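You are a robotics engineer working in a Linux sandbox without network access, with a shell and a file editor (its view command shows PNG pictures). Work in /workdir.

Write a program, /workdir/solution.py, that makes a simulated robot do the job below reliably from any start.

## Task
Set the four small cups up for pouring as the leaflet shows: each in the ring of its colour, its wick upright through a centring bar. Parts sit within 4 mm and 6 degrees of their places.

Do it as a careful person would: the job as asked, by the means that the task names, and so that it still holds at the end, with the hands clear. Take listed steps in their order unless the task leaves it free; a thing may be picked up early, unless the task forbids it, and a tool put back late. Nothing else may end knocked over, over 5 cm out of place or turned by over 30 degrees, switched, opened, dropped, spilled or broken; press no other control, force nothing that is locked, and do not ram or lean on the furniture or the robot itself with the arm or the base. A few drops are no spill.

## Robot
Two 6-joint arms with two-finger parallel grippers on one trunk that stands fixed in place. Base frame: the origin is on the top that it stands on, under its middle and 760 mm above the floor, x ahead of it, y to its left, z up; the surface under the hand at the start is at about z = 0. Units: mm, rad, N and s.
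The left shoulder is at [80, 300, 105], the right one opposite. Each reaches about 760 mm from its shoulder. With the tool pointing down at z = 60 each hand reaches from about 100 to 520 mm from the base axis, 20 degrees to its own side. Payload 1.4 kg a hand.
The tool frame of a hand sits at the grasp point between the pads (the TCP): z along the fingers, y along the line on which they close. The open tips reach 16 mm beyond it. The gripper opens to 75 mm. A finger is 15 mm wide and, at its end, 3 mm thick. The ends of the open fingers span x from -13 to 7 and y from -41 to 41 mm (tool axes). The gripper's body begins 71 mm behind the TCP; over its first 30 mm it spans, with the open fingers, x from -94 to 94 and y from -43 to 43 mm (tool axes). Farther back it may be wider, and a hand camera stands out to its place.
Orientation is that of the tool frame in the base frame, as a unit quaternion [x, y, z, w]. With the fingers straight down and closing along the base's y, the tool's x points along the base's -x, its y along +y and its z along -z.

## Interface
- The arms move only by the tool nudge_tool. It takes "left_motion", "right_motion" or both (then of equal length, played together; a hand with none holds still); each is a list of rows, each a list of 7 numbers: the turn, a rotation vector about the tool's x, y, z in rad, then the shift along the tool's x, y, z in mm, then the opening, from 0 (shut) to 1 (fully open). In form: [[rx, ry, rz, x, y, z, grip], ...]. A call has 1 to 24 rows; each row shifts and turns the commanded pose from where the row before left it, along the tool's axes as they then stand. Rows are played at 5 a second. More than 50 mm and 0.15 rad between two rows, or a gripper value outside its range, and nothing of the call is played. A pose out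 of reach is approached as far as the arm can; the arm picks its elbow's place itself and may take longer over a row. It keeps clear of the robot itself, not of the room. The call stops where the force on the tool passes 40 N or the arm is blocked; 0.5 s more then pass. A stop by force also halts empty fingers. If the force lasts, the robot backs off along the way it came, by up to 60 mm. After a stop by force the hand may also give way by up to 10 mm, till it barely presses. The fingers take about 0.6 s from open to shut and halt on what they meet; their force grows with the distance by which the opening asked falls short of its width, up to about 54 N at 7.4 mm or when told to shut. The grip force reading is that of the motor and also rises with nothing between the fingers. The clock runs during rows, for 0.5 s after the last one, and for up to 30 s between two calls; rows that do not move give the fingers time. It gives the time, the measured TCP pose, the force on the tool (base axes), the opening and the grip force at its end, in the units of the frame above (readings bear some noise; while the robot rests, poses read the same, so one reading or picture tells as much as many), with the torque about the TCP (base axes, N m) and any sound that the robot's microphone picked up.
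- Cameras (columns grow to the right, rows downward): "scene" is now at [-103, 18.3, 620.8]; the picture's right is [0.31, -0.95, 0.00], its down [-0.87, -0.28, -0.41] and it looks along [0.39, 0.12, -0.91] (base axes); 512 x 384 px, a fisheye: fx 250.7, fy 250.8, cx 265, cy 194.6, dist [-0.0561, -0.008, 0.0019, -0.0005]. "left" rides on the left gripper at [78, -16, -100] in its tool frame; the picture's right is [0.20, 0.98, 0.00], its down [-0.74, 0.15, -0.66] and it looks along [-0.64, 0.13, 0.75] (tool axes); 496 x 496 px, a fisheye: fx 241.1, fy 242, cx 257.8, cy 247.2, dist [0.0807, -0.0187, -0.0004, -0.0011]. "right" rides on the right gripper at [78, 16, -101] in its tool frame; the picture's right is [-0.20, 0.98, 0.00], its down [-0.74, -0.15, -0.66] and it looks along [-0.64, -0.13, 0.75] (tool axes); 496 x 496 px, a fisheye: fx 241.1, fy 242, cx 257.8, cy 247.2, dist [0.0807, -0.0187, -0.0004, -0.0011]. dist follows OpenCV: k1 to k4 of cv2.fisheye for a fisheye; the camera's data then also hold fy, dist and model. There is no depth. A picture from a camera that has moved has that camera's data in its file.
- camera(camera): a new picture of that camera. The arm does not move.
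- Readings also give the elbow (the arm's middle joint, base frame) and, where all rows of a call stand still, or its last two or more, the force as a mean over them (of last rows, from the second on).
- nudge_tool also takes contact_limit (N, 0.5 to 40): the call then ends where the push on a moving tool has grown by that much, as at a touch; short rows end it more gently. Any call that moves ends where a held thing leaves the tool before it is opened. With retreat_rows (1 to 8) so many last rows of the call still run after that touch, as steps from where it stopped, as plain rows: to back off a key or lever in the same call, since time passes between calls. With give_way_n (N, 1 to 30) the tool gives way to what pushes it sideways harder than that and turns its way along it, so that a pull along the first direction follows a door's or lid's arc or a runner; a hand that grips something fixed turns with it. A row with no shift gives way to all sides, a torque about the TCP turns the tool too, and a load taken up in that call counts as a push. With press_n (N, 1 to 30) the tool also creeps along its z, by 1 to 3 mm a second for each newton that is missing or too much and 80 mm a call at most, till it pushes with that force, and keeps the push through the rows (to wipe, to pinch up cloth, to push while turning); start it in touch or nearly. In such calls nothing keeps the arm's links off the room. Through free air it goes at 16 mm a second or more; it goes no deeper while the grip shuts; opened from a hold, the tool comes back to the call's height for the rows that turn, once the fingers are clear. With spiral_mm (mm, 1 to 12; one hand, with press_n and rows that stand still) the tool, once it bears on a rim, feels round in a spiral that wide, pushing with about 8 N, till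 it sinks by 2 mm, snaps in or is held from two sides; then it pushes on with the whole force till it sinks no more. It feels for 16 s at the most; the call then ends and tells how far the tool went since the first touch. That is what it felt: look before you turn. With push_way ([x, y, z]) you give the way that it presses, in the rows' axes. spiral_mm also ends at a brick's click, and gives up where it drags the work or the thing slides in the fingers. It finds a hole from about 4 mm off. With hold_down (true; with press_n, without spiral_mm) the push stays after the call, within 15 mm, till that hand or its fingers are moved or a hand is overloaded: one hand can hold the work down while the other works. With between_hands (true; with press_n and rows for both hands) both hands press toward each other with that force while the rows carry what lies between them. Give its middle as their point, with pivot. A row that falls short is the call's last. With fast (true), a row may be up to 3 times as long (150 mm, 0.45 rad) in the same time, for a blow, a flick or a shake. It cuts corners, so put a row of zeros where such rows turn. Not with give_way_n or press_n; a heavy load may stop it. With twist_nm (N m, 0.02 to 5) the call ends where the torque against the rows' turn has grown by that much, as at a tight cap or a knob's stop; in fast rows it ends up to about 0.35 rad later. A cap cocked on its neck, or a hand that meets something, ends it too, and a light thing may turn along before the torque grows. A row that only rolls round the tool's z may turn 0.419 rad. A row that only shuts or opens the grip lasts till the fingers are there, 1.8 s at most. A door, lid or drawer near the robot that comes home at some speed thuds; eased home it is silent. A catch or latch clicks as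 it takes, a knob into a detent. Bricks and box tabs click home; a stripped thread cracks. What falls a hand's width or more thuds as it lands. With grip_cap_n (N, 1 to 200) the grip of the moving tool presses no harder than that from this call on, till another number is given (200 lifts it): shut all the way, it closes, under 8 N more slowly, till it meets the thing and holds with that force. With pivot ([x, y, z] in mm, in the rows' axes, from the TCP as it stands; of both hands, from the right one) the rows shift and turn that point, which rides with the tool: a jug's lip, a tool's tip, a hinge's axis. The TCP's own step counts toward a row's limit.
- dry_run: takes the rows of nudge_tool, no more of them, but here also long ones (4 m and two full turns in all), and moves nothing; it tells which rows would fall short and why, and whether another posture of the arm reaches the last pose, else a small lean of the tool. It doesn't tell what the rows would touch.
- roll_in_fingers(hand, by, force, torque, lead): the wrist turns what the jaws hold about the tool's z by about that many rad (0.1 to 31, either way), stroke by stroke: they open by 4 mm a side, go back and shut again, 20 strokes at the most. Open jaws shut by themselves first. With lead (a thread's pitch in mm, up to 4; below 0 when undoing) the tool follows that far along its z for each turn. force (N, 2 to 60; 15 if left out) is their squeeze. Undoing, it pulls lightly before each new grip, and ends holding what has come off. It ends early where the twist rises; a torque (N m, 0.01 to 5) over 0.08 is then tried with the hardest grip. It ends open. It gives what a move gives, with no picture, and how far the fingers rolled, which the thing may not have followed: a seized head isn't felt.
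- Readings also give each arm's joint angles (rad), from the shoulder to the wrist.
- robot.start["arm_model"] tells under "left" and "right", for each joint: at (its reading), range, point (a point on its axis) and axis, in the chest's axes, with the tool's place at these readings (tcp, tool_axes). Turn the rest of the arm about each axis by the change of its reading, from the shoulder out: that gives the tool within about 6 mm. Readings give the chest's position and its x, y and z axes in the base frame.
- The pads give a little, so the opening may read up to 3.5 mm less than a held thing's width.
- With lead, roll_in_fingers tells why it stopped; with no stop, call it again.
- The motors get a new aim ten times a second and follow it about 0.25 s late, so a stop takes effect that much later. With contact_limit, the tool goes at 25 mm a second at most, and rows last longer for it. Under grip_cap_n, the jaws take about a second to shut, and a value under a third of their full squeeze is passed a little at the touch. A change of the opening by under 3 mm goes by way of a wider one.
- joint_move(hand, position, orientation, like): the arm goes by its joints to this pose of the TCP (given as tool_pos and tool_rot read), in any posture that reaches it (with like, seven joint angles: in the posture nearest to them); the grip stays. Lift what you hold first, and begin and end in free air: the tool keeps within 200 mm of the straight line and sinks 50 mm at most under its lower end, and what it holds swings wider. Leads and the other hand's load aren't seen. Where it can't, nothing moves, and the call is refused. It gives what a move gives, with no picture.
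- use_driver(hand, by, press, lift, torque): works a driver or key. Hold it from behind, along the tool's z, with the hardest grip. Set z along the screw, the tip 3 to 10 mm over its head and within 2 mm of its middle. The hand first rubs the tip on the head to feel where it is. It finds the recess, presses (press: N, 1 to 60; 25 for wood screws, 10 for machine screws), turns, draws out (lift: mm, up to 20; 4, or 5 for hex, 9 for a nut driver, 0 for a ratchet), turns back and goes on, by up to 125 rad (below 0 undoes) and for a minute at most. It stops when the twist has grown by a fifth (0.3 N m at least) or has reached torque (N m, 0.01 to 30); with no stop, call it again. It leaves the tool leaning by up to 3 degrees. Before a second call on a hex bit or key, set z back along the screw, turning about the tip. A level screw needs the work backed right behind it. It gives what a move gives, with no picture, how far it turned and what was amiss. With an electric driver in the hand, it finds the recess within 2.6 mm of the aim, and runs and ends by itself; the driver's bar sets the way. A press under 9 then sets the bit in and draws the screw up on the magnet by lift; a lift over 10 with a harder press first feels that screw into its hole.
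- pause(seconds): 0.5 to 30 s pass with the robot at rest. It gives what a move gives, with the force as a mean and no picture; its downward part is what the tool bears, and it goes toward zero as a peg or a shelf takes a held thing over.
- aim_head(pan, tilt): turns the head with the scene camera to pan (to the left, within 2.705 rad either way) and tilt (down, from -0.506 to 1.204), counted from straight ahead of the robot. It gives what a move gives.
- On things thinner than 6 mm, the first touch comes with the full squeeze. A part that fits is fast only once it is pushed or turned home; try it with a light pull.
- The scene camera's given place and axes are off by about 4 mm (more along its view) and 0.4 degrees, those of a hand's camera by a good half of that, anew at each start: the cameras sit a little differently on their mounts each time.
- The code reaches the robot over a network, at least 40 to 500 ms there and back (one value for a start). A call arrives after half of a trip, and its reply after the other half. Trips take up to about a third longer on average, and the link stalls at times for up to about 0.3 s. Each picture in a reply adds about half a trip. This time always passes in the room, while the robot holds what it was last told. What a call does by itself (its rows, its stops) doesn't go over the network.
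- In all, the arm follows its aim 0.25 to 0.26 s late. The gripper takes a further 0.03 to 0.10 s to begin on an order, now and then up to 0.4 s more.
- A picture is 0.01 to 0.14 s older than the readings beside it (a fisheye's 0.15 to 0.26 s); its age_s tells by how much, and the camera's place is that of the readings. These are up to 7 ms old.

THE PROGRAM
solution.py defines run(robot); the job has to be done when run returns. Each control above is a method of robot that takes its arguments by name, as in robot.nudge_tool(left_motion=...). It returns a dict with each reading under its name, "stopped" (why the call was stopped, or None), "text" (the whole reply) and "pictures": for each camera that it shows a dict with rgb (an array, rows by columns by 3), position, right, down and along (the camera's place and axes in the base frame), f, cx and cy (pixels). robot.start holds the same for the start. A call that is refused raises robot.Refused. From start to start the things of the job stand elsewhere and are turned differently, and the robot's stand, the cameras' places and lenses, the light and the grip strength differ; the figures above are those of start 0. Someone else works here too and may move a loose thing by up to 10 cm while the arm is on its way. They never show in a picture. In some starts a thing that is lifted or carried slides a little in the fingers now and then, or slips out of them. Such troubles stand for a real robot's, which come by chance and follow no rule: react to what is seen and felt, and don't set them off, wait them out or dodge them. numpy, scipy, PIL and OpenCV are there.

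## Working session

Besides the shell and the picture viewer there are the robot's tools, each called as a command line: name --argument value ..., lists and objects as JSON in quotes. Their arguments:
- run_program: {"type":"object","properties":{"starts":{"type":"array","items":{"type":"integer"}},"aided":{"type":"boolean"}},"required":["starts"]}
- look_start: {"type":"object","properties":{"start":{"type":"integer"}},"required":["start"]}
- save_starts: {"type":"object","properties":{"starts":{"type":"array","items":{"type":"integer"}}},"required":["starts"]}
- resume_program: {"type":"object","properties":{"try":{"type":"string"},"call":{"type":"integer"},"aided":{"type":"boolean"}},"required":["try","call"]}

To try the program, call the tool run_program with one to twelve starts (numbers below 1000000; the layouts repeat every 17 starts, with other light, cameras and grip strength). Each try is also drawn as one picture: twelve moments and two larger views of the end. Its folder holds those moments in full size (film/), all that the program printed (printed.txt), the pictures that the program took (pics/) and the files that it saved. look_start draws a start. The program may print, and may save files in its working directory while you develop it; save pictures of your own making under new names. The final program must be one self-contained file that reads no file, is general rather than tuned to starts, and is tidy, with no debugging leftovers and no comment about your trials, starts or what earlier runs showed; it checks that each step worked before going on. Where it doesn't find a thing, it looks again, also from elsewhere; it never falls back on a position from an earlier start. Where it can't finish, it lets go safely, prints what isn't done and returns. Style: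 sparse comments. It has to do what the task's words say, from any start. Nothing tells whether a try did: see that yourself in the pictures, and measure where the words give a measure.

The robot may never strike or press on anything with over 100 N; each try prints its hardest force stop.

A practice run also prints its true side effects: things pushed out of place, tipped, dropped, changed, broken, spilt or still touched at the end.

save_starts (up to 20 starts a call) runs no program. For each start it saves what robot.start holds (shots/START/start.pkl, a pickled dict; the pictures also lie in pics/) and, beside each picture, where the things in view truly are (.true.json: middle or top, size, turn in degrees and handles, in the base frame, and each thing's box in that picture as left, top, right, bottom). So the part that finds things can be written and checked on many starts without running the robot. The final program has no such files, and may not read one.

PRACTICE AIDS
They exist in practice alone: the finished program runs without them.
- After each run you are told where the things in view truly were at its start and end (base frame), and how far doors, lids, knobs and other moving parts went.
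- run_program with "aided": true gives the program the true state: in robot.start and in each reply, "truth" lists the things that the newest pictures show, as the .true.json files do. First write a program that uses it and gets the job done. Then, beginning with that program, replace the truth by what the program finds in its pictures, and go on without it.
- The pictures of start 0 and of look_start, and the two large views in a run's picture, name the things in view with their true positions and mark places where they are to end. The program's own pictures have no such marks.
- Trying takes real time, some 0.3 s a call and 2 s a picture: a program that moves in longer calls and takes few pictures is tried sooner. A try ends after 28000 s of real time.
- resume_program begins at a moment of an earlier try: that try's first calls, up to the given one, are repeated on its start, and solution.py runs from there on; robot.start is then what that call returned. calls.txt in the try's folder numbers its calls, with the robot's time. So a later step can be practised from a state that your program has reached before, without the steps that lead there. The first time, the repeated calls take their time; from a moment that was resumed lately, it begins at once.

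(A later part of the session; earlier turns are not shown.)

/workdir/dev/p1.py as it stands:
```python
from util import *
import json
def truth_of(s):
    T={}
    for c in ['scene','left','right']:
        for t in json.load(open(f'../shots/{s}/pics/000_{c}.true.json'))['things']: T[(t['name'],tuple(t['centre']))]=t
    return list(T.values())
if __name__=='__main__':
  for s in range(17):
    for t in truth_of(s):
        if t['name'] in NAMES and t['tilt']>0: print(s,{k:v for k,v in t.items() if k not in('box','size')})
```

```bash
cd /workdir; cat src/e_room.py src/f_world.py
```

```text
# ---------------------------------------------------------------- height maps

CELL, CORNER, CELLS = 2.0, np.array([-200.0, -950.0]), np.array([500, 950])


def lookup(heights, P):
    i = np.clip(((P[..., :2] - CORNER) / CELL + 0.5).astype(int), 0, CELLS - 1)
    return heights[i[..., 0], i[..., 1]]


def raster(parts):
    """A height map of convex parts, each painted over the earlier ones at the height of its top."""
    heights = np.zeros(CELLS, np.float32)
    for P in parts:
        outline = cv2.convexHull(np.int32(np.round((P[:, 1::-1] - CORNER[::-1]) / CELL * 16)))
        cv2.fillConvexPoly(heights, outline, float(P[:, 2].max()), shift=4)
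    return heights


def disc(radius):
    return cv2.getStructuringElement(cv2.MORPH_ELLIPSE, (2 * radius + 1,) * 2)


def clutter_in(view, known):
    """How high unknown things may rise. The table is what no sharp edge in the view cuts off from a known thing."""
    view = view.without([thing.outline for thing in known], 4)
    smooth = np.log(cv2.medianBlur(cv2.morphologyEx(view.rgb, cv2.MORPH_CLOSE, disc(1)), 5) + 15)
    slope = np.hypot(*(np.linalg.norm(cv2.Sobel(smooth, -1, k, 1 - k), axis=-1) for k in (0, 1))) / 8
    edges = cv2.dilate(np.uint8((slope > 0.06) & (view.open > 0)), disc(5))
    regions = cv2.connectedComponents(1 - edges, connectivity=4)[1]
    u, v = np.int32(np.clip(view.project(np.array([thing.centre for thing in known])), 0, np.array(edges.shape[::-1]) - 1)).T
    odd = 1 - cv2.dilate(np.uint8(np.isin(regions, regions[v, u]) & (regions > 0)), disc(6))
    odd = np.float32(cv2.morphologyEx(odd, cv2.MORPH_OPEN, disc(2)))
    P = grid(*[CORNER[k] + CELL * np.arange(0, CELLS[k], 2) for k in (0, 1)], [0])
    inside = [view.probe(odd, P + z * Z)[0] > 0.5 for z in range(0, 300, 15)]
    heights = 15 * np.cumprod(inside, 0).sum(0).reshape(CELLS // 2)
    return cv2.dilate(np.float32(heights).repeat(2, 0).repeat(2, 1), disc(3))


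def way_up(T):
    """The direction nearest to straight up in which the fingers slide off what is between them."""
    return unit(Z - T[..., 2, 1, None] * T[..., :3, 1])


class Room:
    """What a hand has to keep clear of."""

    def __init__(self, parts, clutter):
        heights = raster(sorted(parts, key=lambda P: P[:, 2].max()))
        self.near, self.wide, self.far = (cv2.dilate(heights, disc(radius)) for radius in (1, 3, 8))
        self.clutter = clutter

    def intrusion(self, P):
        return (lookup(self.clutter, P) > np.maximum(P[..., 2], 0)).mean(-1)

    def rate(self, arm, tools, opening, hover, slant):
        """Costs of tool poses: infinite out of reach, in collision or with the jaws slanted by more than slant."""
        flat = tools.reshape(-1, 4, 4)
        costs = np.full(len(flat), np.inf)
        fit = np.flatnonzero((flat[:, 2, 2] < -0.25) & (np.abs(flat[:, 2, 1]) < np.sin(np.radians(slant))))
        if len(fit):
            q, margin = arm.solve(flat[fit])
            margin = np.minimum(margin, arm.solve(shift(hover * way_up(flat[fit])) @ flat[fit])[1])
            fit, q, margin = fit[margin > 0], q[margin > 0], margin[margin > 0]
        parts = hand_parts(arm.hand, opening)
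        fingers, hand = np.vstack(parts[:2]), np.vstack(parts[2:])
        for first in range(0, len(fit), 1000):
            some = slice(first, first + 1000)
            T = flat[fit[some]]
            P, Q = apply(T, fingers), apply(T, hand)
            gap = np.minimum((P[..., 2] - lookup(self.near, P)).min(1), (Q[..., 2] - lookup(self.wide, Q)).min(1) - 7)
            P = np.hstack([P, Q])
            beside = lookup(self.far, P)
            cost = (np.minimum(40 * (ramp(beside - P[..., 2], -12, 0) * (beside > BOARD_TOP + 3)).mean(1), 2.5)
                    + 30 * self.intrusion(P) + 2 * ramp(-gap, -1, 2) + 1.5 * ramp(-margin[some], -0.12, 0)
                    + (angle(T[:, :3, 2], -Z) / 42) ** 3 + 3 * np.abs(T[:, 2, 1]) + 0.25 * np.abs(q[some, 5]))
            costs[fit[some]] = np.where(gap > -2.5, cost, np.inf)
        return costs.reshape(tools.shape[:-2])
# ---------------------------------------------------------------- what is where

class World:
    """The things of the job, where they were last seen, and the search for them in pictures."""

    def __init__(self, bases):
        self.rng = np.random.default_rng(0)
        self.bases = np.array(bases)
        self.jig, self.boards = Jig(), []
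        self.cups, self.wicks, self.bars = [Cup(c) for c in RINGS], [Wick() for _ in RINGS], [Bar() for _ in RINGS]
        self.stages = self.cups, self.wicks, self.bars
        self.loose = self.cups + self.wicks + self.bars
        self.clutter = self.depth = np.zeros(CELLS, np.float32)
        self.held = None

    def known(self, *besides):
        return [thing for thing in (self.jig, *self.boards, *self.loose)
                if thing.T is not None and thing is not self.held and thing not in besides]

    def seated(self, ring):
        return [thing for thing in self.loose if thing.ring == ring]

    def place(self, thing, ring):
        return self.jig.T @ shift(self.jig.rings[ring] + thing.place)

    def move_jig(self, T):
        for thing in self.known(self.jig, *self.boards):
            if thing.ring or (np.abs(apply(inv(self.jig.T), thing.centre)[:2]) < JIG_HALF).all():
                thing.T = T @ inv(self.jig.T) @ thing.T
        self.jig.T = T

    def map_clutter(self, view):
        self.clutter = clutter_in(view, self.known())
        self.depth = CELL * cv2.distanceTransform(np.uint8(self.clutter > 0), cv2.DIST_L2, 3)

    def settler(self, thing):
        """A function that lowers or lifts poses of a thing until it touches what is below."""
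        parts = []
        if thing in self.loose:
            parts = [slab.outline for slab in (*self.boards, self.jig)]
            parts += [apply(self.jig.T, at + circle(16) * (POCKET_R + 2) - POCKET * Z) for at in self.jig.rings.values()]
            for cup in self.cups:
                if cup.ring and cup is not thing:
                    parts += [cup.outline, apply(cup.T, circle(16) * (CUP_MOUTH - 4) + CUP_FLOOR * Z)]
        ground = raster(parts)

        def settle(T):
            P = apply(T, thing.hull)
            return shift((lookup(ground, P) - P[..., 2]).max(-1)[..., None] * Z) @ T
        return settle

    def toward(self, thing, view):
        """A view without what stands between the camera and a thing."""
        far = np.linalg.norm(thing.centre - view.eye) if thing in self.loose else np.inf
        others = [other for other in self.known(thing) if other.sure and other.outline[:, 2].max() > thing.outline[:, 2].min() + 3]
        around = [other for other in others if np.linalg.norm((other.centre - thing.centre)[:2]) < 20 and far < np.inf]
        view = view.without([other.outline for other in others
                             if other not in around and np.linalg.norm(other.centre - view.eye) < far])
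        view.holes = [(apply(self.jig.T, at), POCKET_R + 1) for at in self.jig.rings.values()] * (thing in self.cups)
        if thing in self.wicks:
            view.holes = [(apply(other.T, CUP_H * Z), CUP_MOUTH - 3) for other in around if other in self.cups]
            view.holes += [(apply(other.T, BAR_H * Z), 5) for other in around if other in self.bars]
        if thing in self.cups:
            view = view.without([other.outline for other in around if other in self.bars])
        return view

    def refine(self, thing, views, T):
        """The edge fit of a resting thing, tried again level if it is nearly so."""
        fit = fit_one(thing, views, T, np.array([8, 8, 2.5, 4, 4, 6]))
        ups = thing.rests[:, 2, :3] if isinstance(thing, Bar) else thing.rests[:1, 2, :3]
        up = ups[np.argmin(angle(ups, fit.T[2, :3]))]
        if angle(up, fit.T[2, :3]) < 4.5:
            level = about(apply(fit.T, thing.middle), align(spin(fit.T, up), Z)) @ fit.T
            settled = self.settler(thing)(level)
            level = settled if abs(settled[2, 3] - level[2, 3]) < 5 else level
            return fit_one(thing, views, level, np.array([6, 6, 1.5, 0.5, 0.5, 5]), reaches=(4, 3, 2, 2))
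        return fit

    def plausible(self, P):
        """Whether loose things can be at these points: within reach, and neither on the robot nor deep in clutter."""
        reach = np.linalg.norm(P[..., None, :] - self.bases, axis=-1).min(-1)
        return (reach < 580) & (reach > 55) & (np.linalg.norm(P[..., :2], axis=-1) > 55) & (lookup(self.depth, P) < 60)

    def candidates(self, thing, view, near, radius):
        """Distinct poses at which a thing may lie, with their scores, best first."""
        settle = self.settler(thing)
        T = propose(thing, view, near, radius, self.rng, settle, 12000)
        if thing in self.loose:
            T = T[self.plausible(apply(T, thing.middle))]
        if not len(T):
            return []
        T, scores = climb(thing, [view], T, thing.spread, self.rng, settle)
        centres, found = apply(T, thing.middle), []
        for i in range(len(T)):
            if all(np.linalg.norm(centres[i] - centres[j]) > 12 or abs(T[i, :3, 2] @ T[j, :3, 2]) < 0.9 for j in found):
                found.append(i)
        return [(T[i], scores[i]) for i in found]

    def search(self, thing, view, near, radius):
        """Looks for a loose thing round a point, leaving out those that are accounted for."""
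        others = [other for other in self.known(thing) if other.sure]
        view = view.without([other.outline for other in others if not (thing in self.wicks and other in self.cups)])
        view.holes = [(apply(cup.T, CUP_H * Z), CUP_MOUTH - 3) for cup in self.cups if cup.ring and thing in self.wicks]
        fits = [(self.refine(thing, [view], T), score) for T, score in self.candidates(thing, view, near, radius)[:5]
                if score > thing.least_score]
        fits = [(fit.support + 0.5 * score, fit.T) for fit, score in fits 
                if fit.support > thing.least_support + 0.04 and fit.seen > 0.5 and self.plausible(apply(fit.T, thing.middle))]
        if fits:
            thing.T, thing.sure = max(fits, key=lambda fit: fit[0])[1], True
        return bool(fits)

    def track(self, thing, view):
        """Updates a thing that lies about where it was; says whether it does."""
        view = self.toward(thing, view)
        if thing in self.boards:
            fit = fit_one(thing, [view], thing.T, np.array([4, 4, 0.5, 0.2, 0.2, 1]))
            good = fit.support > 0.4 and fit.seen > 0.25
        else:
            fit = self.refine(thing, [view], thing.T)
            good = fit.support > thing.least_support and fit.seen > 0.45
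        if good:
            thing.T = fit.T
        return good

    def track_jig(self, view):
        """Fits the jig with the cups that sit in it, and searches for it if it has been moved."""
        def attempt(T):
            sights = [(self.jig, np.eye(4), self.toward(self.jig, view))]
            sights += [(cup, inv(self.jig.T) @ self.place(cup, cup.ring), self.toward(cup, view)) for cup in self.cups if cup.ring]
            fit = fit_edges(sights, T, np.array([3, 3, 1.5, 0.4, 0.4, 1]))
            return fit.T if fit.support > 0.4 and fit.seen > 0.1 else None

        before = self.jig.T
        T = attempt(before)
        if T is None:
            for guess, _ in self.candidates(self.jig, view, before[:3, 3], 160)[:2]:
                self.move_jig(guess)
                T = attempt(guess) if T is None else T
        self.move_jig(before if T is None else T)
        return T is not None

    def refresh(self, view, *besides):
        """Updates the boards and the unplaced things that a view shows from close by."""
        for thing in self.boards + [thing for thing in self.known(*besides) if thing.sure and not thing.ring]:
            if np.linalg.norm(thing.centre - view.eye) < 350 and view.probe("pale", thing.outline)[1].mean() > 0.3:
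                self.track(thing, view)
```

```bash
cd /workdir; cat src/g_plan.py src/h_job.py
```

```text
# ---------------------------------------------------------------- planning

Plan = namedtuple("Plan", "cost arm tool outcome final")
STAY_PRICE = 3.0


class Planner:
    """Chooses arms and grasps that take a thing to its place, if need be by way of stays on the boards."""

    def __init__(self, world, arms, thing, ring):
        self.world, self.arms, self.thing, self.ring = world, arms, thing, ring
        self.stays = None

    def room(self, arm, ring=None):
        besides = self.thing, *[other for other in self.world.seated(ring) if ring and isinstance(self.thing, Bar)]
        return room_for(arm, self.world, besides)

    def rate(self, arm, poses, grasps, releasing, ring=None):
        """Tool poses and their costs by pose, turn and grasp."""
        tools = (poses[:, None] @ self.thing.turns)[:, :, None] @ grasps
        hover = self.thing.hover if ring else 30
        opening, slant = (self.thing.parting, 60) if releasing else (self.thing.opening, 21)
        return tools, self.room(arm, ring).rate(arm, tools, opening, min(hover, 45), slant)

    def finishing(self, arm, grasps):
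        if self.ring is None:
            return np.full(len(grasps), np.inf)
        return self.rate(arm, self.world.place(self.thing, self.ring)[None], grasps, True, self.ring)[1].min((0, 1))

    def work_out_stays(self):
        """Poses to let go at, the resting poses they lead to, the cost from there on, and that of getting there."""
        thing, settle = self.thing, self.world.settler(self.thing)
        taken = self.room(self.arms[0]).far
        spots = np.vstack([apply(board.T, grid([-52, 0, 52], [-81, -27, 27, 81], [0])) for board in self.world.boards])
        spots = [spot for spot in spots if (lookup(taken, spot + grid(*[np.linspace(-36, 36, 7)] * 2, [0])) < BOARD_TOP + 3).all()]
        if not spots:
            raise Setback("no room on the boards")
        poses = shift(spots)[:, None, None] @ np.array(thing.stays) @ shift(-thing.middle)
        releases, outcomes = np.swapaxes(settle(poses.reshape(-1, 2, 4, 4)), 0, 1)
        releases[:, 2, 3] += 5 * (angle(releases[:, :3, 2], outcomes[:, :3, 2]) > 1)
        leave, take = (np.array([self.rate(arm, T, thing.grasps, releasing)[1].min(1) for arm in self.arms])
                       for T, releasing in ((releases, True), (outcomes, False)))
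        onward = np.array([self.finishing(arm, thing.grasps) for arm in self.arms])
        for _ in range(3):
            values = STAY_PRICE + (take + thing.prices + (onward[:, None] if self.ring else 0)).min((0, 2))
            onward = np.minimum(onward, (leave + values[:, None]).min(1))
        self.stays = releases, outcomes, values, onward

    def pick(self, like=None):
        """The best grasp of the thing as it lies, with a liking for that of an earlier plan."""
        thing, plans = self.thing, []
        for k, arm in enumerate(self.arms):
            tools, costs = self.rate(arm, thing.squared(thing.T)[None], thing.grasps, False)
            costs = costs + thing.prices + (self.stays[3][k] if self.stays else self.finishing(arm, thing.grasps))
            if like:
                costs += (arm is not like.arm) + np.minimum(np.linalg.norm(tools[..., :3, :3] - like.tool[:3, :3], axis=(-1, -2)) * 2, 1)
            best = np.unravel_index(np.argmin(costs), costs.shape)
            plans.append(Plan(costs[best], arm, tools[best], None, False))
        plan = min(plans, key=lambda plan: plan.cost)
        if plan.cost > STAY_PRICE + 2 and not self.stays:
            self.work_out_stays()
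            return self.pick(like)
        return plan

    def put(self, arm, seat, like=None):
        """The best tool pose to let go at, for a thing that sits in the fingers at seat."""
        options = [(self.world.place(self.thing, self.ring)[None],) * 2 + (np.zeros(1), self.ring)] if self.ring else []
        options += [(*self.stays[:3], None)] if self.stays else []
        plan = Plan(np.inf, arm, None, None, False)
        for releases, outcomes, values, ring in options:
            tools, costs = self.rate(arm, releases, inv(seat)[None], True, ring)
            costs = costs + values[:, None, None]
            if like:
                costs += np.minimum(np.linalg.norm((tools - like.tool)[..., :3, :] * [2, 2, 2, 0.02], axis=(-1, -2)), 1.5)
            best = np.unravel_index(np.argmin(costs), costs.shape)
            if costs[best] < plan.cost:
                plan = Plan(costs[best], arm, tools[best], outcomes[best[0]], bool(ring))
        if plan.cost > STAY_PRICE + 2 and not self.stays:
            self.work_out_stays()
            return self.put(arm, seat, like)
        return plan


def room_for(arm, world, besides=()):
    """The room as one arm finds it: the things, the mast, both arms' bases and the other arm."""
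    parts = [thing.outline for thing in world.known(*besides)] + arm.other.outline(arm.other.home)
    parts += [circle(16) * 32 + 600 * Z, circle(16) * 50 + 14 * Z]
    for base in world.bases:
        parts += [base + circle(16) * 38 + [8, 0, 140], base + box((-38, -102, 0), (38, 102, 8), 300)]
    return Room(parts, world.clutter)
# ---------------------------------------------------------------- the job

AHEAD = np.array([250.0, 0, 0])
HIGH, CRUISE = 50, 110


def apart(A, B):
    """How far two poses differ, in mm at the hand's size."""
    return np.linalg.norm((A - B)[:3] * [60, 60, 60, 1])


class Job:
    def __init__(self, robot):
        self.robot = robot
        self.arms = left, right = [Arm(robot, hand) for hand in HANDS]
        left.other, right.other = right, left
        self.world = World([arm.chain.base for arm in self.arms])
        self.head_error = np.eye(4)
        self.busy = left
        self.planner = self.seat = None

    # ------------------------------------------------------------ moving

    def travel(self, arm, target, height=0, opening=None):
        """Takes the hand up, across and down to a height above a tool pose, as low as is safe."""
        if arm is not self.busy:
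            self.park()
            self.busy = arm
        held = self.world.held
        down = arm.rise(target, np.r_[np.linspace(0, height, 6), height + np.arange(10, 240, 10)])
        if not len(down):
            raise Setback(f"out of the {arm.hand} arm's reach")
        down = down[min(5, len(down) - 1):]
        now, goal = arm.tool, arm.chain.forward(down[0])
        if apart(shift((now - goal)[2, 3] * Z) @ goal, now) < 25:
            return arm.move((arm.line(goal), 18), opening=opening)
        up = np.vstack([arm.joints, arm.rise(now, np.arange(10, 240, 10))])
        room = room_for(arm, self.world)
        points = np.vstack(hand_parts(arm.hand, opening or arm.width))[::2]
        if held:
            points = np.vstack([points, apply(self.seat, held.hull)])
        t, routes = np.linspace(0, 1, 25)[:, None], []
        for level in np.arange(min(now[2, 3], goal[2, 3]), 290, 10):
            i, j = (int(np.clip((level - T[2, 3]) / 10, 0, len(q) - 1)) for T, q in ((now, up), (goal, down)))
            for tuck in (0, 0.4, 0.8):
                across = up[i] + t * (down[j] - up[i])
                across[:, 1:] += tuck * np.sin(np.pi * t) * (arm.home - across)[:, 1:]
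                P = apply(arm.chain.forward(across), points)
                lack = (np.maximum(lookup(room.far, P) + 16, 0 if held else CRUISE) - P[..., 2]).max()
                clash = (lookup(room.near, P) - P[..., 2]).max() > 0
                cost = (i + j) / 10 + 2 * tuck + 0.3 * np.clip(lack, 0, 40) + 100 * room.intrusion(P).mean()
                routes.append((clash, cost, i, j, across))
        clash, _, i, j, across = min(routes, key=lambda route: route[:2])
        if clash:
            raise Setback(f"no free way for the {arm.hand} arm")
        speed = 30 if held else 42
        legs = [(up[1:i + 1], 25)] * (i > 0) + [(across, speed)] + [(down[j::-1], 22)] * (j > 0)
        arm.move(*legs, opening=opening)

    def park(self):
        home = self.busy.chain.forward(self.busy.home)
        if apart(self.busy.tool, home) > 40:
            self.travel(self.busy, home, opening=FULL)

    def withdraw(self, arm, height, more=0):
        """Draws the hand off what is between the fingers, then lifts it some more."""
        T = arm.tool
        off = arm.rise(T, np.linspace(0, height, 7)[1:], way_up(T))
        if len(off):
            further = arm.rise(arm.chain.forward(off[-1]), np.arange(10, more + 1, 10)) if more else []
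            arm.move((off, 11), *[(further, 22)] * (len(further) > 0))

    def approach(self, plan, lift, look, replan, opening=None):
        """Hovers high and then low over a planned pose, planning anew after each look, until the plan is steady."""
        height = HIGH
        for _ in range(7):
            if plan.cost == np.inf:
                break
            self.travel(plan.arm, plan.tool, lift(plan) + height, opening)
            look(plan)
            before, plan = plan, replan(plan)
            change = apart(plan.tool, before.tool) if plan.cost < np.inf and plan.arm is before.arm else np.inf
            if change < 8 and not height:
                return plan
            height = 0 if change < 25 else HIGH
        raise Setback("the hand finds no way in")

    # ------------------------------------------------------------ looking

    def overview(self):
        picture = self.robot.camera(camera="scene")["pictures"]["scene"]
        T = from_axes([picture[axis] for axis in ("right", "down", "along")], picture["position"])
        return View(picture, self.head_error @ T).without([P for arm in self.arms for P in arm.outline(arm.joints)])

    def viewpoints(self, arm, targets, farthest):
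        """Joint angles of safe poses from which the hand's camera sees the targets."""
        rng, count = self.world.rng, len(targets)
        yaw, pitch, roll = rng.uniform([-70, -5, -60], [70, 60, 60], (count, 3)).T
        sight = arm.mount[:3, 3] + rng.uniform(210, farthest, (count, 1)) * unit([-0.2, 0, 1])
        tools = tool_pose(targets, heading(targets - arm.chain.base) + yaw, pitch, roll) @ shift(-sight)
        q, margin = arm.solve(tools)
        q, tools = q[margin > 0.1], tools[margin > 0.1]
        room, P = room_for(arm, self.world), apply(tools, np.vstack(hand_parts(arm.hand, FULL))[::2])
        safe = (P[..., 2] > np.maximum(lookup(room.far, P) + 30, CRUISE + 15)).all(1) & (room.intrusion(P) == 0)
        return q[safe & (np.linalg.norm((tools[:, :3, 3] - arm.chain.base)[:, :2], axis=1) > 190)]

    def survey(self):
        """Finds the jig, the boards, the cups and the clutter from above."""
        world = self.world
        for arm in self.arms:
            up = arm.rise(arm.tool, np.linspace(10, 90, 9))
            arm.move((up, 20), (arm.home, 42))
        for pan, tilt in ((0, 1.0), (0.35, 1.15), (-0.35, 0.9)):
            self.robot.aim_head(pan=pan, tilt=tilt)
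            view = self.overview()
            for T, score in world.candidates(world.jig, view, AHEAD, 450)[:1]:
                if score > 0.3:
                    world.jig.T = fit_one(world.jig, [view], T, np.array([8, 8, 0.5, 0.2, 0.2, 4])).T
            if world.jig.T is not None:
                break
        else:
            raise Setback("the jig is nowhere to be seen")
        for board in (Board(), Board()):
            rest = view.without([thing.outline for thing in world.known()])
            for T, score in world.candidates(board, rest, AHEAD, 520)[:1]:
                board.T = fit_one(board, [rest], T, np.array([8, 8, 0.5, 0.2, 0.2, 3])).T
                world.boards += [board] * bool(score > 0.25)
        world.map_clutter(view)
        for cup in world.cups:
            world.search(cup, view.without([world.jig.outline]), AHEAD, 700)
        world.map_clutter(view)
        return view

    def calibrate(self):
        """Shows the jig to each hand's camera in unlike postures, and from that corrects the arms' readings."""
        world, shots = self.world, []
        for arm in self.arms:
            options = self.viewpoints(arm, np.tile(world.jig.centre, (2500, 1)), 400)
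            if not len(options):
                raise Setback(f"the {arm.hand} hand has no view of the jig")
            chosen = [options[np.argmin(np.abs(options - np.median(options, 0)).sum(1))]]
            views, shots = [], shots + [[]]
            while len(shots[-1]) < 7 and len(views) < 12:
                self.travel(arm, arm.chain.forward(chosen[-1]))
                whole, view = arm.look()
                views.append(whole.seen_from(MOUNTS[arm.hand]))
                x = world.rng.normal(size=(3000, 6)) * [22, 22, 10, 2, 2, 4]
                T = about(world.jig.centre, pose(np.radians(x[:, 3:]), x[:, :3])) @ world.jig.T
                T = climb(world.jig, [view], T, np.array([5, 5, 5, 2, 2, 2]), world.rng, keep=20)[0][0]
                fit = fit_one(world.jig, [view], T, np.array([30, 30, 30, 10, 10, 10]))
                if fit.support > 0.45 and fit.seen > 0.45:
                    shots[-1].append((arm.reading, arm.command, inv(view.T) @ fit.T, whitening(fit, view.eye)))
                unlike = np.linalg.norm((options[:, None] - chosen) * [1, 1.3, 1.3, 1.3, 1, 0.5], axis=-1)
                chosen.append(options[np.argmax(unlike.min(1))])
            if len(shots[-1]) < 3:
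                raise Setback(f"the {arm.hand} hand's camera does not find the jig")
            fit = fit_one(Fingers(), views, np.eye(4), np.array([2, 2, 2, 0.01, 0.01, 0.01]), reaches=(10, 10, 8, 6, 4, 3, 2, 2))
            if fit.support > 0.4:
                arm.mount = inv(fit.T) @ arm.mount
        self.head_error = calibrate(self.arms, shots, world.jig.T) @ inv(world.jig.T)
        for thing in world.known():
            thing.T = self.head_error @ thing.T

    def likely_place(self, thing):
        """Where a thing was last seen; else the board where its like stand, or the one that the cups leave free."""
        world = self.world
        if thing.T is not None:
            return thing.centre
        cups = np.mean([cup.centre for cup in world.cups if cup.sure] or [AHEAD], 0)
        boards = sorted((board.centre for board in world.boards), key=lambda at: np.linalg.norm(at - cups)) or [AHEAD]
        return boards[0 if thing in world.cups else -1]

    def explore(self, wanted, looks=10):
        """Looks for things with the hands' cameras, each time where most is left to be seen."""
        world = self.world
        points = grid(np.arange(-20, 561, 40), np.arange(-680, 681, 40), [20])
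        unseen = 1 - 0.9 * (lookup(world.clutter, points) > 100)
        for _ in range(looks):
            missing = [thing for thing in wanted if not thing.sure]
            if not missing:
                return
            interest = unseen * sum(np.exp(-np.linalg.norm(points - self.likely_place(thing), axis=1) / 100) for thing in missing)
            options = []
            for arm in self.arms:
                for q in self.viewpoints(arm, world.rng.choice(points, 700, p=interest / interest.sum()), 320):
                    c = apply(inv(arm.chain.forward(q)), points) - arm.mount[:3, 3]
                    sight = (ramp(-np.linalg.norm(c, axis=1), -480, -270) * (np.abs(c[:, 1]) < 0.9 * c[:, 2])
                             * (np.abs(c[:, 0] + 0.17 * c[:, 2]) < 0.3 * c[:, 2]))
                    options.append((sight @ interest * (1 if arm is self.busy else 0.8), arm, q, sight))
            _, arm, q, sight = max(options, key=lambda option: option[0])
            unseen = unseen * (1 - 0.9 * sight)
            self.travel(arm, arm.chain.forward(q), opening=FULL)
            view = arm.look()[1]
            world.refresh(view)
            absent = set()
            for thing in missing:
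                if thing.seed not in absent and not world.search(thing, view, view.eye, 450):
                    absent.add(thing.seed)

    def find(self, thing, view):
        """Updates a thing from a close view, searching round about if it is not where it was."""
        world = self.world
        if not world.track(thing, view):
            thing.sure = False
            if not world.search(thing, view, thing.centre, 140):
                raise Setback(f"the {thing.name} is not where it was")

    def feel(self, arm, whole):
        """Updates how the held thing sits in the fingers; says whether it is there."""
        world, thing = self.world, self.world.held
        view = whole.seen_from(arm.mount).without(hand_parts(arm.hand, arm.width)[:4], 1)
        slack = np.array([2.5, 0.7, 2.5, 1.5, 3, 1.5])
        fit = fit_one(thing, [view], self.seat, slack, pivot=8 * Z)
        if fit.support < thing.least_support:
            x = world.rng.normal(size=(4000, 6)) * [8, 1, 8, 2, 25, 2]
            T = about(4 * Z, pose(np.radians(x[:, 3:]), x[:, :3])) @ self.seat
            T = climb(thing, [view], T, np.array([2, 0.5, 2, 1, 5, 1]), world.rng, keep=20)[0]
            fit = max([fit] + [fit_one(thing, [view], guess, 2 * slack, pivot=8 * Z) for guess in T[:12:3]], key=lambda fit: fit.support)
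        there = fit.support > 0.7 * thing.least_support and arm.width >= thing.widths[0]
        if there:
            self.seat = fit.T
        return there

    def is_placed(self, thing, ring):
        miss = inv(self.world.place(thing, ring)) @ thing.T
        turned = thing in self.world.bars and abs(miss[1, 0]) > np.sin(np.radians(4))
        return np.abs(apply(miss, thing.middle) - thing.middle).max() < 2.5 and angle(miss[:3, 2], Z) < 4 and not turned

    # ------------------------------------------------------------ handling

    def fetch(self, planner, plan):
        """Takes a thing and lifts it."""
        world, thing = self.world, planner.thing

        def lift(plan):
            return max(thing.outline[:, 2].max() - plan.tool[2, 3] + 26, 28)

        def look(plan):
            view = plan.arm.look()[1]
            self.find(thing, view)
            world.refresh(view, thing)

        plan = self.approach(plan, lift, look, planner.pick, FULL)
        arm, way = plan.arm, way_up(plan.tool)
        over = arm.chain.forward(arm.rise(plan.tool, np.linspace(0, lift(plan), 6), way)[-1])
        arm.move((arm.line(over), 10), opening=thing.opening)
        arm.aim(over, 8 * Z, 1.5)
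        arm.move((arm.rise(plan.tool, np.linspace(0, lift(plan), 6), way)[::-1], 9), learn=False)
        arm.aim(plan.tool, 8 * Z, 1.3, learn=False)
        thing.ring = None
        arm.grip(0, 0, grip_cap_n=thing.force)
        if not thing.widths[0] <= arm.width <= thing.widths[1]:
            arm.grip(thing.opening)
            raise Setback(f"the fingers missed the {thing.name}")
        self.seat = inv(arm.tool) @ thing.T
        self.seat = shift(-apply(self.seat, apply(inv(thing.T) @ plan.tool, 8 * Z))[1] * Y) @ self.seat
        world.held, self.planner = thing, planner
        self.withdraw(arm, lift(plan) if thing.outline[:, 2].min() < BOARD_TOP + 3 else 30)

    def deliver(self):
        """Takes the held thing to its ring or to a stay, lets go and checks how it ended."""
        world, arm, planner, thing = self.world, self.busy, self.planner, self.world.held
        wicks = [other for other in world.seated(planner.ring) if other in world.wicks and planner.ring and thing in world.bars]

        def lift(plan):
            return thing.hover if plan.final else 28

        def look(plan):
            whole, view = arm.look()
            if not self.feel(arm, whole):
                raise Setback(f"the {thing.name} has left the fingers")
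            view = view.without([apply(arm.tool @ self.seat, thing.hull)], 3)
            if plan.final and not world.track_jig(view):
                raise Setback("the jig is not where it was")
            for wick in wicks * plan.final:
                world.track(wick, view)
            world.refresh(view)

        if not self.feel(arm, arm.look()[0]):
            raise Setback(f"the {thing.name} is not in the fingers")
        plan = self.approach(planner.put(arm, self.seat), lift, look, lambda like: planner.put(arm, self.seat, like))
        foot = self.seat[:3, 3]
        aside = np.zeros(3)
        for wick in wicks * plan.final:
            aside = (apply(wick.T, WICK_H * Z) - plan.outcome[:3, 3]) * [1, 1, 0]
        heights = np.linspace(0, lift(plan), 9)
        path = arm.rise(plan.tool, heights, way_up(plan.tool) if not plan.final else Z, foot, aside * ramp(heights, -4, 14)[:, None])
        arm.aim(arm.chain.forward(path[-1]), foot, 1.0)
        arm.move((path[::-1], 7), learn=False)
        arm.aim(arm.chain.forward(path[0]), foot, 1.2, learn=False)
        arm.grip(thing.parting, thing.parting)
        thing.T, world.held = plan.outcome, None
        self.withdraw(arm, max(thing.outline[:, 2].max() - arm.tool[2, 3] + 26, 28), 30)
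        arm.grip(FULL)
        view = arm.look()[1]
        if plan.final:
            world.track_jig(view)
        self.find(thing, view)
        if plan.final and self.is_placed(thing, planner.ring):
            thing.ring = planner.ring

    def recover(self):
        """Frees the busy hand after a setback; what it can't deliver it sets down."""
        arm, thing = self.busy, self.world.held
        if thing:
            there = self.feel(arm, arm.look()[0])
            thing.T, thing.tries = arm.tool @ self.seat, thing.tries + 1
            if there and thing.tries % 3:
                return self.withdraw(arm, 25)
            drop = (thing.T - self.world.settler(thing)(thing.T))[2, 3]
            if there and drop > 2:
                arm.move((arm.line(shift(-drop * Z) @ arm.tool), 8), learn=False)
            thing.T, thing.sure, self.world.held = shift(-drop * Z) @ thing.T, False, None
            arm.grip(thing.opening, thing.opening)
        self.withdraw(arm, 40)

    # ------------------------------------------------------------ order of work

    def next_moves(self):
        """The things to move next with their rings, best first; no ring means: out of the way."""
        world = self.world
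        for k, stage in enumerate(world.stages):
            free = [thing for thing in stage if not thing.ring]
            rings = [ring for ring in RINGS if not any(thing.ring == ring for thing in stage)]
            if not rings:
                continue
            self.explore(free)
            free, moves = [thing for thing in free if thing.sure], []
            for ring in rings:
                at = apply(world.jig.T, world.jig.rings[ring])
                blocking = {thing for thing in world.known() if thing.sure and (
                    any(thing in later for later in world.stages[k + 1:]) if thing.ring == ring else
                    not thing.ring and np.linalg.norm((thing.outline - at)[:, :2], axis=1).min() < CUP_MOUTH)}
                far = np.linalg.norm(at - np.mean([thing.centre for thing in free] or [at], 0))
                moves += [((thing.tries // 3, not blocking, -far, np.linalg.norm(thing.centre - at)), thing, ring)
                          for thing in free if blocking <= {thing} and getattr(thing, "colour", ring) == ring]
                moves += [((thing.tries // 3, 2, -thing.centre[2], 0), thing, None) for thing in blocking]
            if not moves:
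                raise Setback("not found: " + ", ".join(thing.name for thing in stage if not thing.sure))
            return [move[1:] for move in sorted(moves, key=lambda move: move[0])]
        return []

    def step(self):
        """Does the next move; says whether there was one."""
        if not self.world.held:
            moves = self.next_moves()
            if not moves:
                return False
            for thing, ring in moves:
                planner = Planner(self.world, self.arms, thing, ring)
                plan = planner.pick()
                if plan.cost < np.inf:
                    break
            else:
                raise Setback("no way to take the " + moves[0][0].name)
            thing.tries += 1
            self.fetch(planner, plan)
        self.deliver()
        return True

    def work(self):
        view = self.survey()
        self.calibrate()
        self.explore(self.world.loose)
        self.world.map_clutter(view.seen_from(self.head_error @ view.T))
        setbacks = 0
        for _ in range(60):
            try:
                if not self.step():
                    return
            except Setback as setback:
                print(setback)
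                setbacks += 1
                self.recover()
                if setbacks > 12:
                    return


def run(robot):
    job = Job(robot)
    try:
        job.work()
        job.park()
    except (Setback, robot.Refused) as setback:
        print(setback)
    undone = [thing.name for thing in job.world.loose if not thing.ring]
    print("not in place: " + ", ".join(undone) if undone else "all cups, wicks and bars are in place")
```

```bash
cd /workdir; cat dev/util.py; cat dev/mock.py; cat dev/sub.py; cat dev/m7.py; cat runs/007_start3/calls.txt | head -20; ls runs/007_start3
```

```text
from lib import *
import lib,pickle,glob,time,sys
from m7 import mont
np.set_printoptions(precision=2,suppress=True,linewidth=200)
def camT(p): return from_axes([p['right'],p['down'],p['along']],p['position'])
def toolT(r,h): return pose(Rotation.from_quat(r[h+'_tool_rot']).as_rotvec(),r[h+'_tool_pos'])
def handview(p,r,h,T=None,width=None):
    v=View(p,camT(p)); t=toolT(r,h)
    v=v.without([apply(t,P) for P in hand_parts(h,r[h+'_width'] if width is None else width)[:4]],4)
    if T is not None: v.T=T
    return v
def draw(view,things,sc=2,im=None,found=False):
    if im is None: im=cv2.resize(np.uint8(np.clip(view.rgb*(0.6+0.4*view.open[...,None]),0,255)),None,fx=sc,fy=sc,interpolation=cv2.INTER_CUBIC)
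    for th,T in things:
        for P,al,out,cue,w in th.edges(apply(inv(T),view.eye)):
            if not len(P): continue
            for u in view.project(apply(T,P)):
                cv2.circle(im,tuple(np.int32(np.round(((u+.5)*sc-.5)*8))),5,(255,0,0),-1,cv2.LINE_AA,3)
    return im
def crop(view,th,T,size=300,pad=1.25):
    uv=view.project(apply(T,th.hull)); c=(uv.min(0)+uv.max(0))/2; r=np.ptp(uv,axis=0).max()/2*pad+4
    s=size/2/r; M=np.array([[s,0,size/2-s*c[0]],[0,s,size/2-s*c[1]]])
    im=cv2.warpAffine(np.uint8(np.clip(view.rgb*(0.7+0.3*view.open[...,None]),0,255)),M,(size,size),flags=cv2.INTER_CUBIC)
    for P,al,out,cue,w in th.edges(apply(inv(T),view.eye)):
        if not len(P): continue
        for u in view.project(apply(T,P)):
            cv2.circle(im,tuple(np.int32(np.round(((u-c)*s+size/2)*8))),6,(255,0,0),-1,cv2.LINE_AA,3)
    return np.ascontiguousarray(im[::-1,::-1] if view.rgb.shape[0]==496 else im)
def label(im,t,y=12):
    cv2.putText(im,t,(2,y),0,.4,(0,0,0),3);cv2.putText(im,t,(2,y),0,.4,(255,255,0),1);return im
rng=np.random.default_rng(0)
def jig_in(view,T0):
    J=Jig(); x=rng.normal(size=(3000,6))*[20,20,10,2,2,4]
    T,s=climb(J,[view],about(T0[:3,3],pose(np.radians(x[:,3:]),x[:,:3]))@T0,np.array([5,5,5,2,2,2]),rng,keep=20)
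    return fit_one(J,[view],T[0],np.array([30,30,30,10,10,10])),s[0]
def true_jig(truth):
    t=[t for t in truth if t['name']=='pouring jig'][0]
    return shift([*t['centre'][:2],28])@turn(Z,t['yaw'])
def arms_outline(start,qs):
    out=[]
    class R: pass
    r=R(); r.start=start
    for h in HANDS:
        a=Arm(r,h); a.reading=a.command=qs[h]; out+=a.outline()
    return out
NAMES={'small casting cup':Cup,'short waxed wick':Wick,'wick centring bar':Bar}
def nearest(truth,th,T):
    c=apply(T,th.middle); L=[t for t in truth if NAMES.get(t['name']) is type(th)]
    if not L: return 999,None
    d=[np.linalg.norm(np.array(t['centre'])-c) for t in L]; i=int(np.argmin(d)); return d[i],L[i]
from util import *
from p1 import truth_of
import os
lib.LEAD*=0; lib.GIVE*=0
class Robot:
    class Refused(Exception): pass
    def __init__(s,n):
        s.start=pickle.load(open(f'../shots/{n}/start.pkl','rb')); s.state=dict(s.start); s.K={h:Chain(s.start,h) for h in HANDS}
        s.T={h:s.K[h].forward(np.array(s.start[h+'_joint angles'])[JOINTS]) for h in HANDS}; s.t=0; s.calls=0; s.pics=0; s.w=5
    def nudge_tool(s,left_motion=None,right_motion=None,**k):
        h='left' if left_motion else 'right'; rows=left_motion or right_motion; s.calls+=1; s.t+=len(rows)*.2+.8
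        assert len(rows)<=24
        for r in rows:
            assert np.linalg.norm(r[:3])<=.15 and np.linalg.norm(r[3:6])<=50 and 0<=r[6]<=1
            s.T[h]=s.T[h]@pose(r[:3],r[3:6]); q=s.K[h].inverse(s.T[h])
            if s.K[h].margin(q)<-.01: print('   LIMIT',h,q)
        s.state[h+'_joint angles']=np.insert(q,2,0); s.state[h+'_width']=max(r[6]*75,s.w); s.state['stopped']=None
        return dict(s.state)
    def aim_head(s,**k): pass
    def camera(s,camera): s.pics+=1; return s.start
def truth_all(n):
    L=truth_of(n); f=f'../runs/007_start{n}/log.pkl'; scene=None
    if os.path.exists(f):
        D=pickle.load(open(f,'rb')); seen={(t['name'],tuple(t['centre'])) for t in L}
        for e in D['log']:
            for t in e.get('truth') or []:
                if not any(t['name']==u['name'] and np.linalg.norm(np.subtract(t['centre'],u['centre']))<8 for u in L): L.append(t)
        e=[e for e in D['log'] if e['tag']=='scene'][1]
        scene=View(e['p'],camT(e['p'])).without([P for h in HANDS for P in Arm(type('R',(),dict(start=D['start'])),h).outline(e['qs'][h])])
    return L,scene
def survey(s):
    W=s.world; L,scene=truth_all(N)
    for arm in s.arms: arm.move((arm.rise(arm.tool,np.linspace(10,90,9)),20),(arm.home,42))
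    W.jig.T=true_jig(L)
    B=[t for t in L if 'board' in t['name']]
    wk=[t for t in L if 'waxed' in t['name']]
    y=wk[0]['centre'][1]
    B=[shift([*t['centre'][:2],9])@turn(Z,t['yaw']+90) for t in B]
    for c in (y+58,y+565):
        if not any(abs(T[1,3]-c)<100 for T in B): B.append(shift([310,c,9]))
    for T in B: b=Board(); b.T=T; W.boards.append(b)
    if scene is not None:
        World.map0(W,scene)
        for cup in W.cups: W.search0(cup,scene.without([W.jig.outline]),AHEAD,700)
    cups=[t for t in L if NAMES.get(t['name']) is Cup]; rest=[]
    for t in cups:
        m=[c for c in W.cups if c.sure and np.linalg.norm(c.centre-t['centre'])<25]
        if m: m[0].T=shift(t['centre']-m[0].centre)@m[0].T
        else: rest.append(t)
    for c,t in zip([c for c in W.cups if not c.sure],rest): c.T=shift(t['centre'])@turn(Y,t['tilt'])@shift(-c.middle); c.sure=True
    for k,w in enumerate(W.wicks): w.T=shift([*wk[k]['centre'][:2],9] if k<len(wk) else [220+60*k,y,9]); w.sure=True
    for b,t in zip(W.bars,[t for t in L if 'bar' in t['name'] and 'board' not in t['name']]):
        c=[shift(t['centre'])@turn(Z,t['yaw'])@turn(a,t['tilt'])@shift(-5.5*Z) for a in ((X,) if t['tilt']>80 else (Y,-Y))]
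        c=[(abs((W.settler(b)(T)-T)[2,3]),T) for T in c]; b.T=min(c,key=lambda x:x[0])[1]; b.sure=True
    for t in W.loose:
        if t.T is None: print('missing',t.name); t.T=shift([300,y+100,9]); t.sure=True
    if scene is not None: World.map0(W,scene)
    return V()
def calibrate_(s):
    for a in s.arms:
        q=s.viewpoints(a,np.tile(s.world.jig.centre,(2500,1)),400); print(' viewpoints',a.hand,len(q),np.ptp(q,axis=0))
        for k in range(3): s.travel(a,a.chain.forward(q[k]))
World.search0=World.search; World.map0=World.map_clutter; World.map_clutter=lambda *a:0
Job.survey=survey; Job.calibrate=calibrate_; Job.feel=lambda *a:True
World.track=World.track_jig=World.refresh=lambda *a:True
class V:
    T=np.eye(4)
    def without(s,*a): return s
    def seen_from(s,*a): return s
Arm.look=lambda s:(s.robot.camera(s.hand),V())[1:]*2
r0=Job.recover
def recover(s): raise SystemExit
Job.recover=recover
f0,d0,a0=Job.fetch,Job.deliver,Job.approach
def desc(a,T):
    q,m=a.solve(T); r=T[:3,3]-a.chain.base
    return f'{a.hand[0]} {T[:3,3].round()} r{np.hypot(*r[:2]):.0f} lean{angle(T[:3,2],-Z):.0f} j6 {np.degrees(q[4]):.0f} j7 {np.degrees(q[5]):.0f} m{m:.2f}'
def fetch(s,planner,plan):
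    t=planner.thing; s.robot.w={Cup:57,Wick:2,Bar:15}[type(t)]
    print(f' {t.name[:6]:6}->{str(planner.ring)[:2]} tilt{angle(t.T[:3,2],Z):3.0f} c{plan.cost:4.1f}',desc(plan.arm,plan.tool),end=' => '); f0(s,planner,plan)
def approach(s,*a):
    p=a0(s,*a)
    if s.world.held: print('FINAL' if p.final else f'stay tilt{angle(p.outcome[:3,2],Z):.0f}',f'c{p.cost:.1f}',desc(p.arm,p.tool))
    return p
Job.fetch=fetch; Job.approach=approach
if __name__=='__main__':
    for N in map(int,sys.argv[1:]):
        print('==',N); r=Robot(N); t=time.time(); run(r); print(f'sim {r.t:.0f}s calls {r.calls} pics {r.pics} cpu {time.time()-t:.0f}')
def sub(p,*pairs):
    p='/workdir/'+p; s=open(p).read()
    for a,b in pairs:
        assert a in s,(p,a)
        s=s.replace(a,b)
    open(p,'w').write(s)
import pickle,sys,cv2,numpy as np
def mont(ims,cols,out,sc=1):
    ims=[cv2.resize(np.ascontiguousarray(i),None,fx=sc,fy=sc,interpolation=cv2.INTER_CUBIC if sc>1 else cv2.INTER_AREA) for i in ims]
    H=max(i.shape[0] for i in ims);W=max(i.shape[1] for i in ims)
    ims=[cv2.copyMakeBorder(i,0,H-i.shape[0],0,W-i.shape[1],0) for i in ims]
    while len(ims)%cols: ims.append(ims[0]*0)
    cv2.imwrite(out,np.vstack([np.hstack(ims[i:i+cols]) for i in range(0,len(ims),cols)])[...,::-1])
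if __name__=='__main__':
    a=[];b=[]
    for s in (0,4,10,13,16,9):
        L=pickle.load(open(f'runs/007_start{s}/log.pkl','rb'))['log']
        a.append([e for e in L if e['tag']=='scene'][1]['p']['rgb'])
        if s in (4,10): b+=[e['p']['rgb'][::-1,::-1] for e in L if e['tag']=='survey' and 'p' in e]
    mont(a,3,'dev/m.png',1.2); mont(b,4,'dev/m2.png',.9)
1 1.5 s aim_head
2 1.9 s camera
3 4.9 s nudge_tool
4 5.4 s camera
5 8.4 s nudge_tool
6 8.8 s camera
7 12.0 s nudge_tool
8 12.5 s camera
9 15.7 s nudge_tool
10 16.1 s camera
11 19.1 s nudge_tool
12 19.6 s camera
13 22.9 s nudge_tool
14 23.3 s camera
15 26.6 s nudge_tool
16 27.0 s camera
17 30.2 s nudge_tool
18 30.7 s camera
19 31.3 s camera
20 37.4 s nudge_tool
calls.txt
film
film.png
log.pkl
pics
printed.txt
solution.py
```

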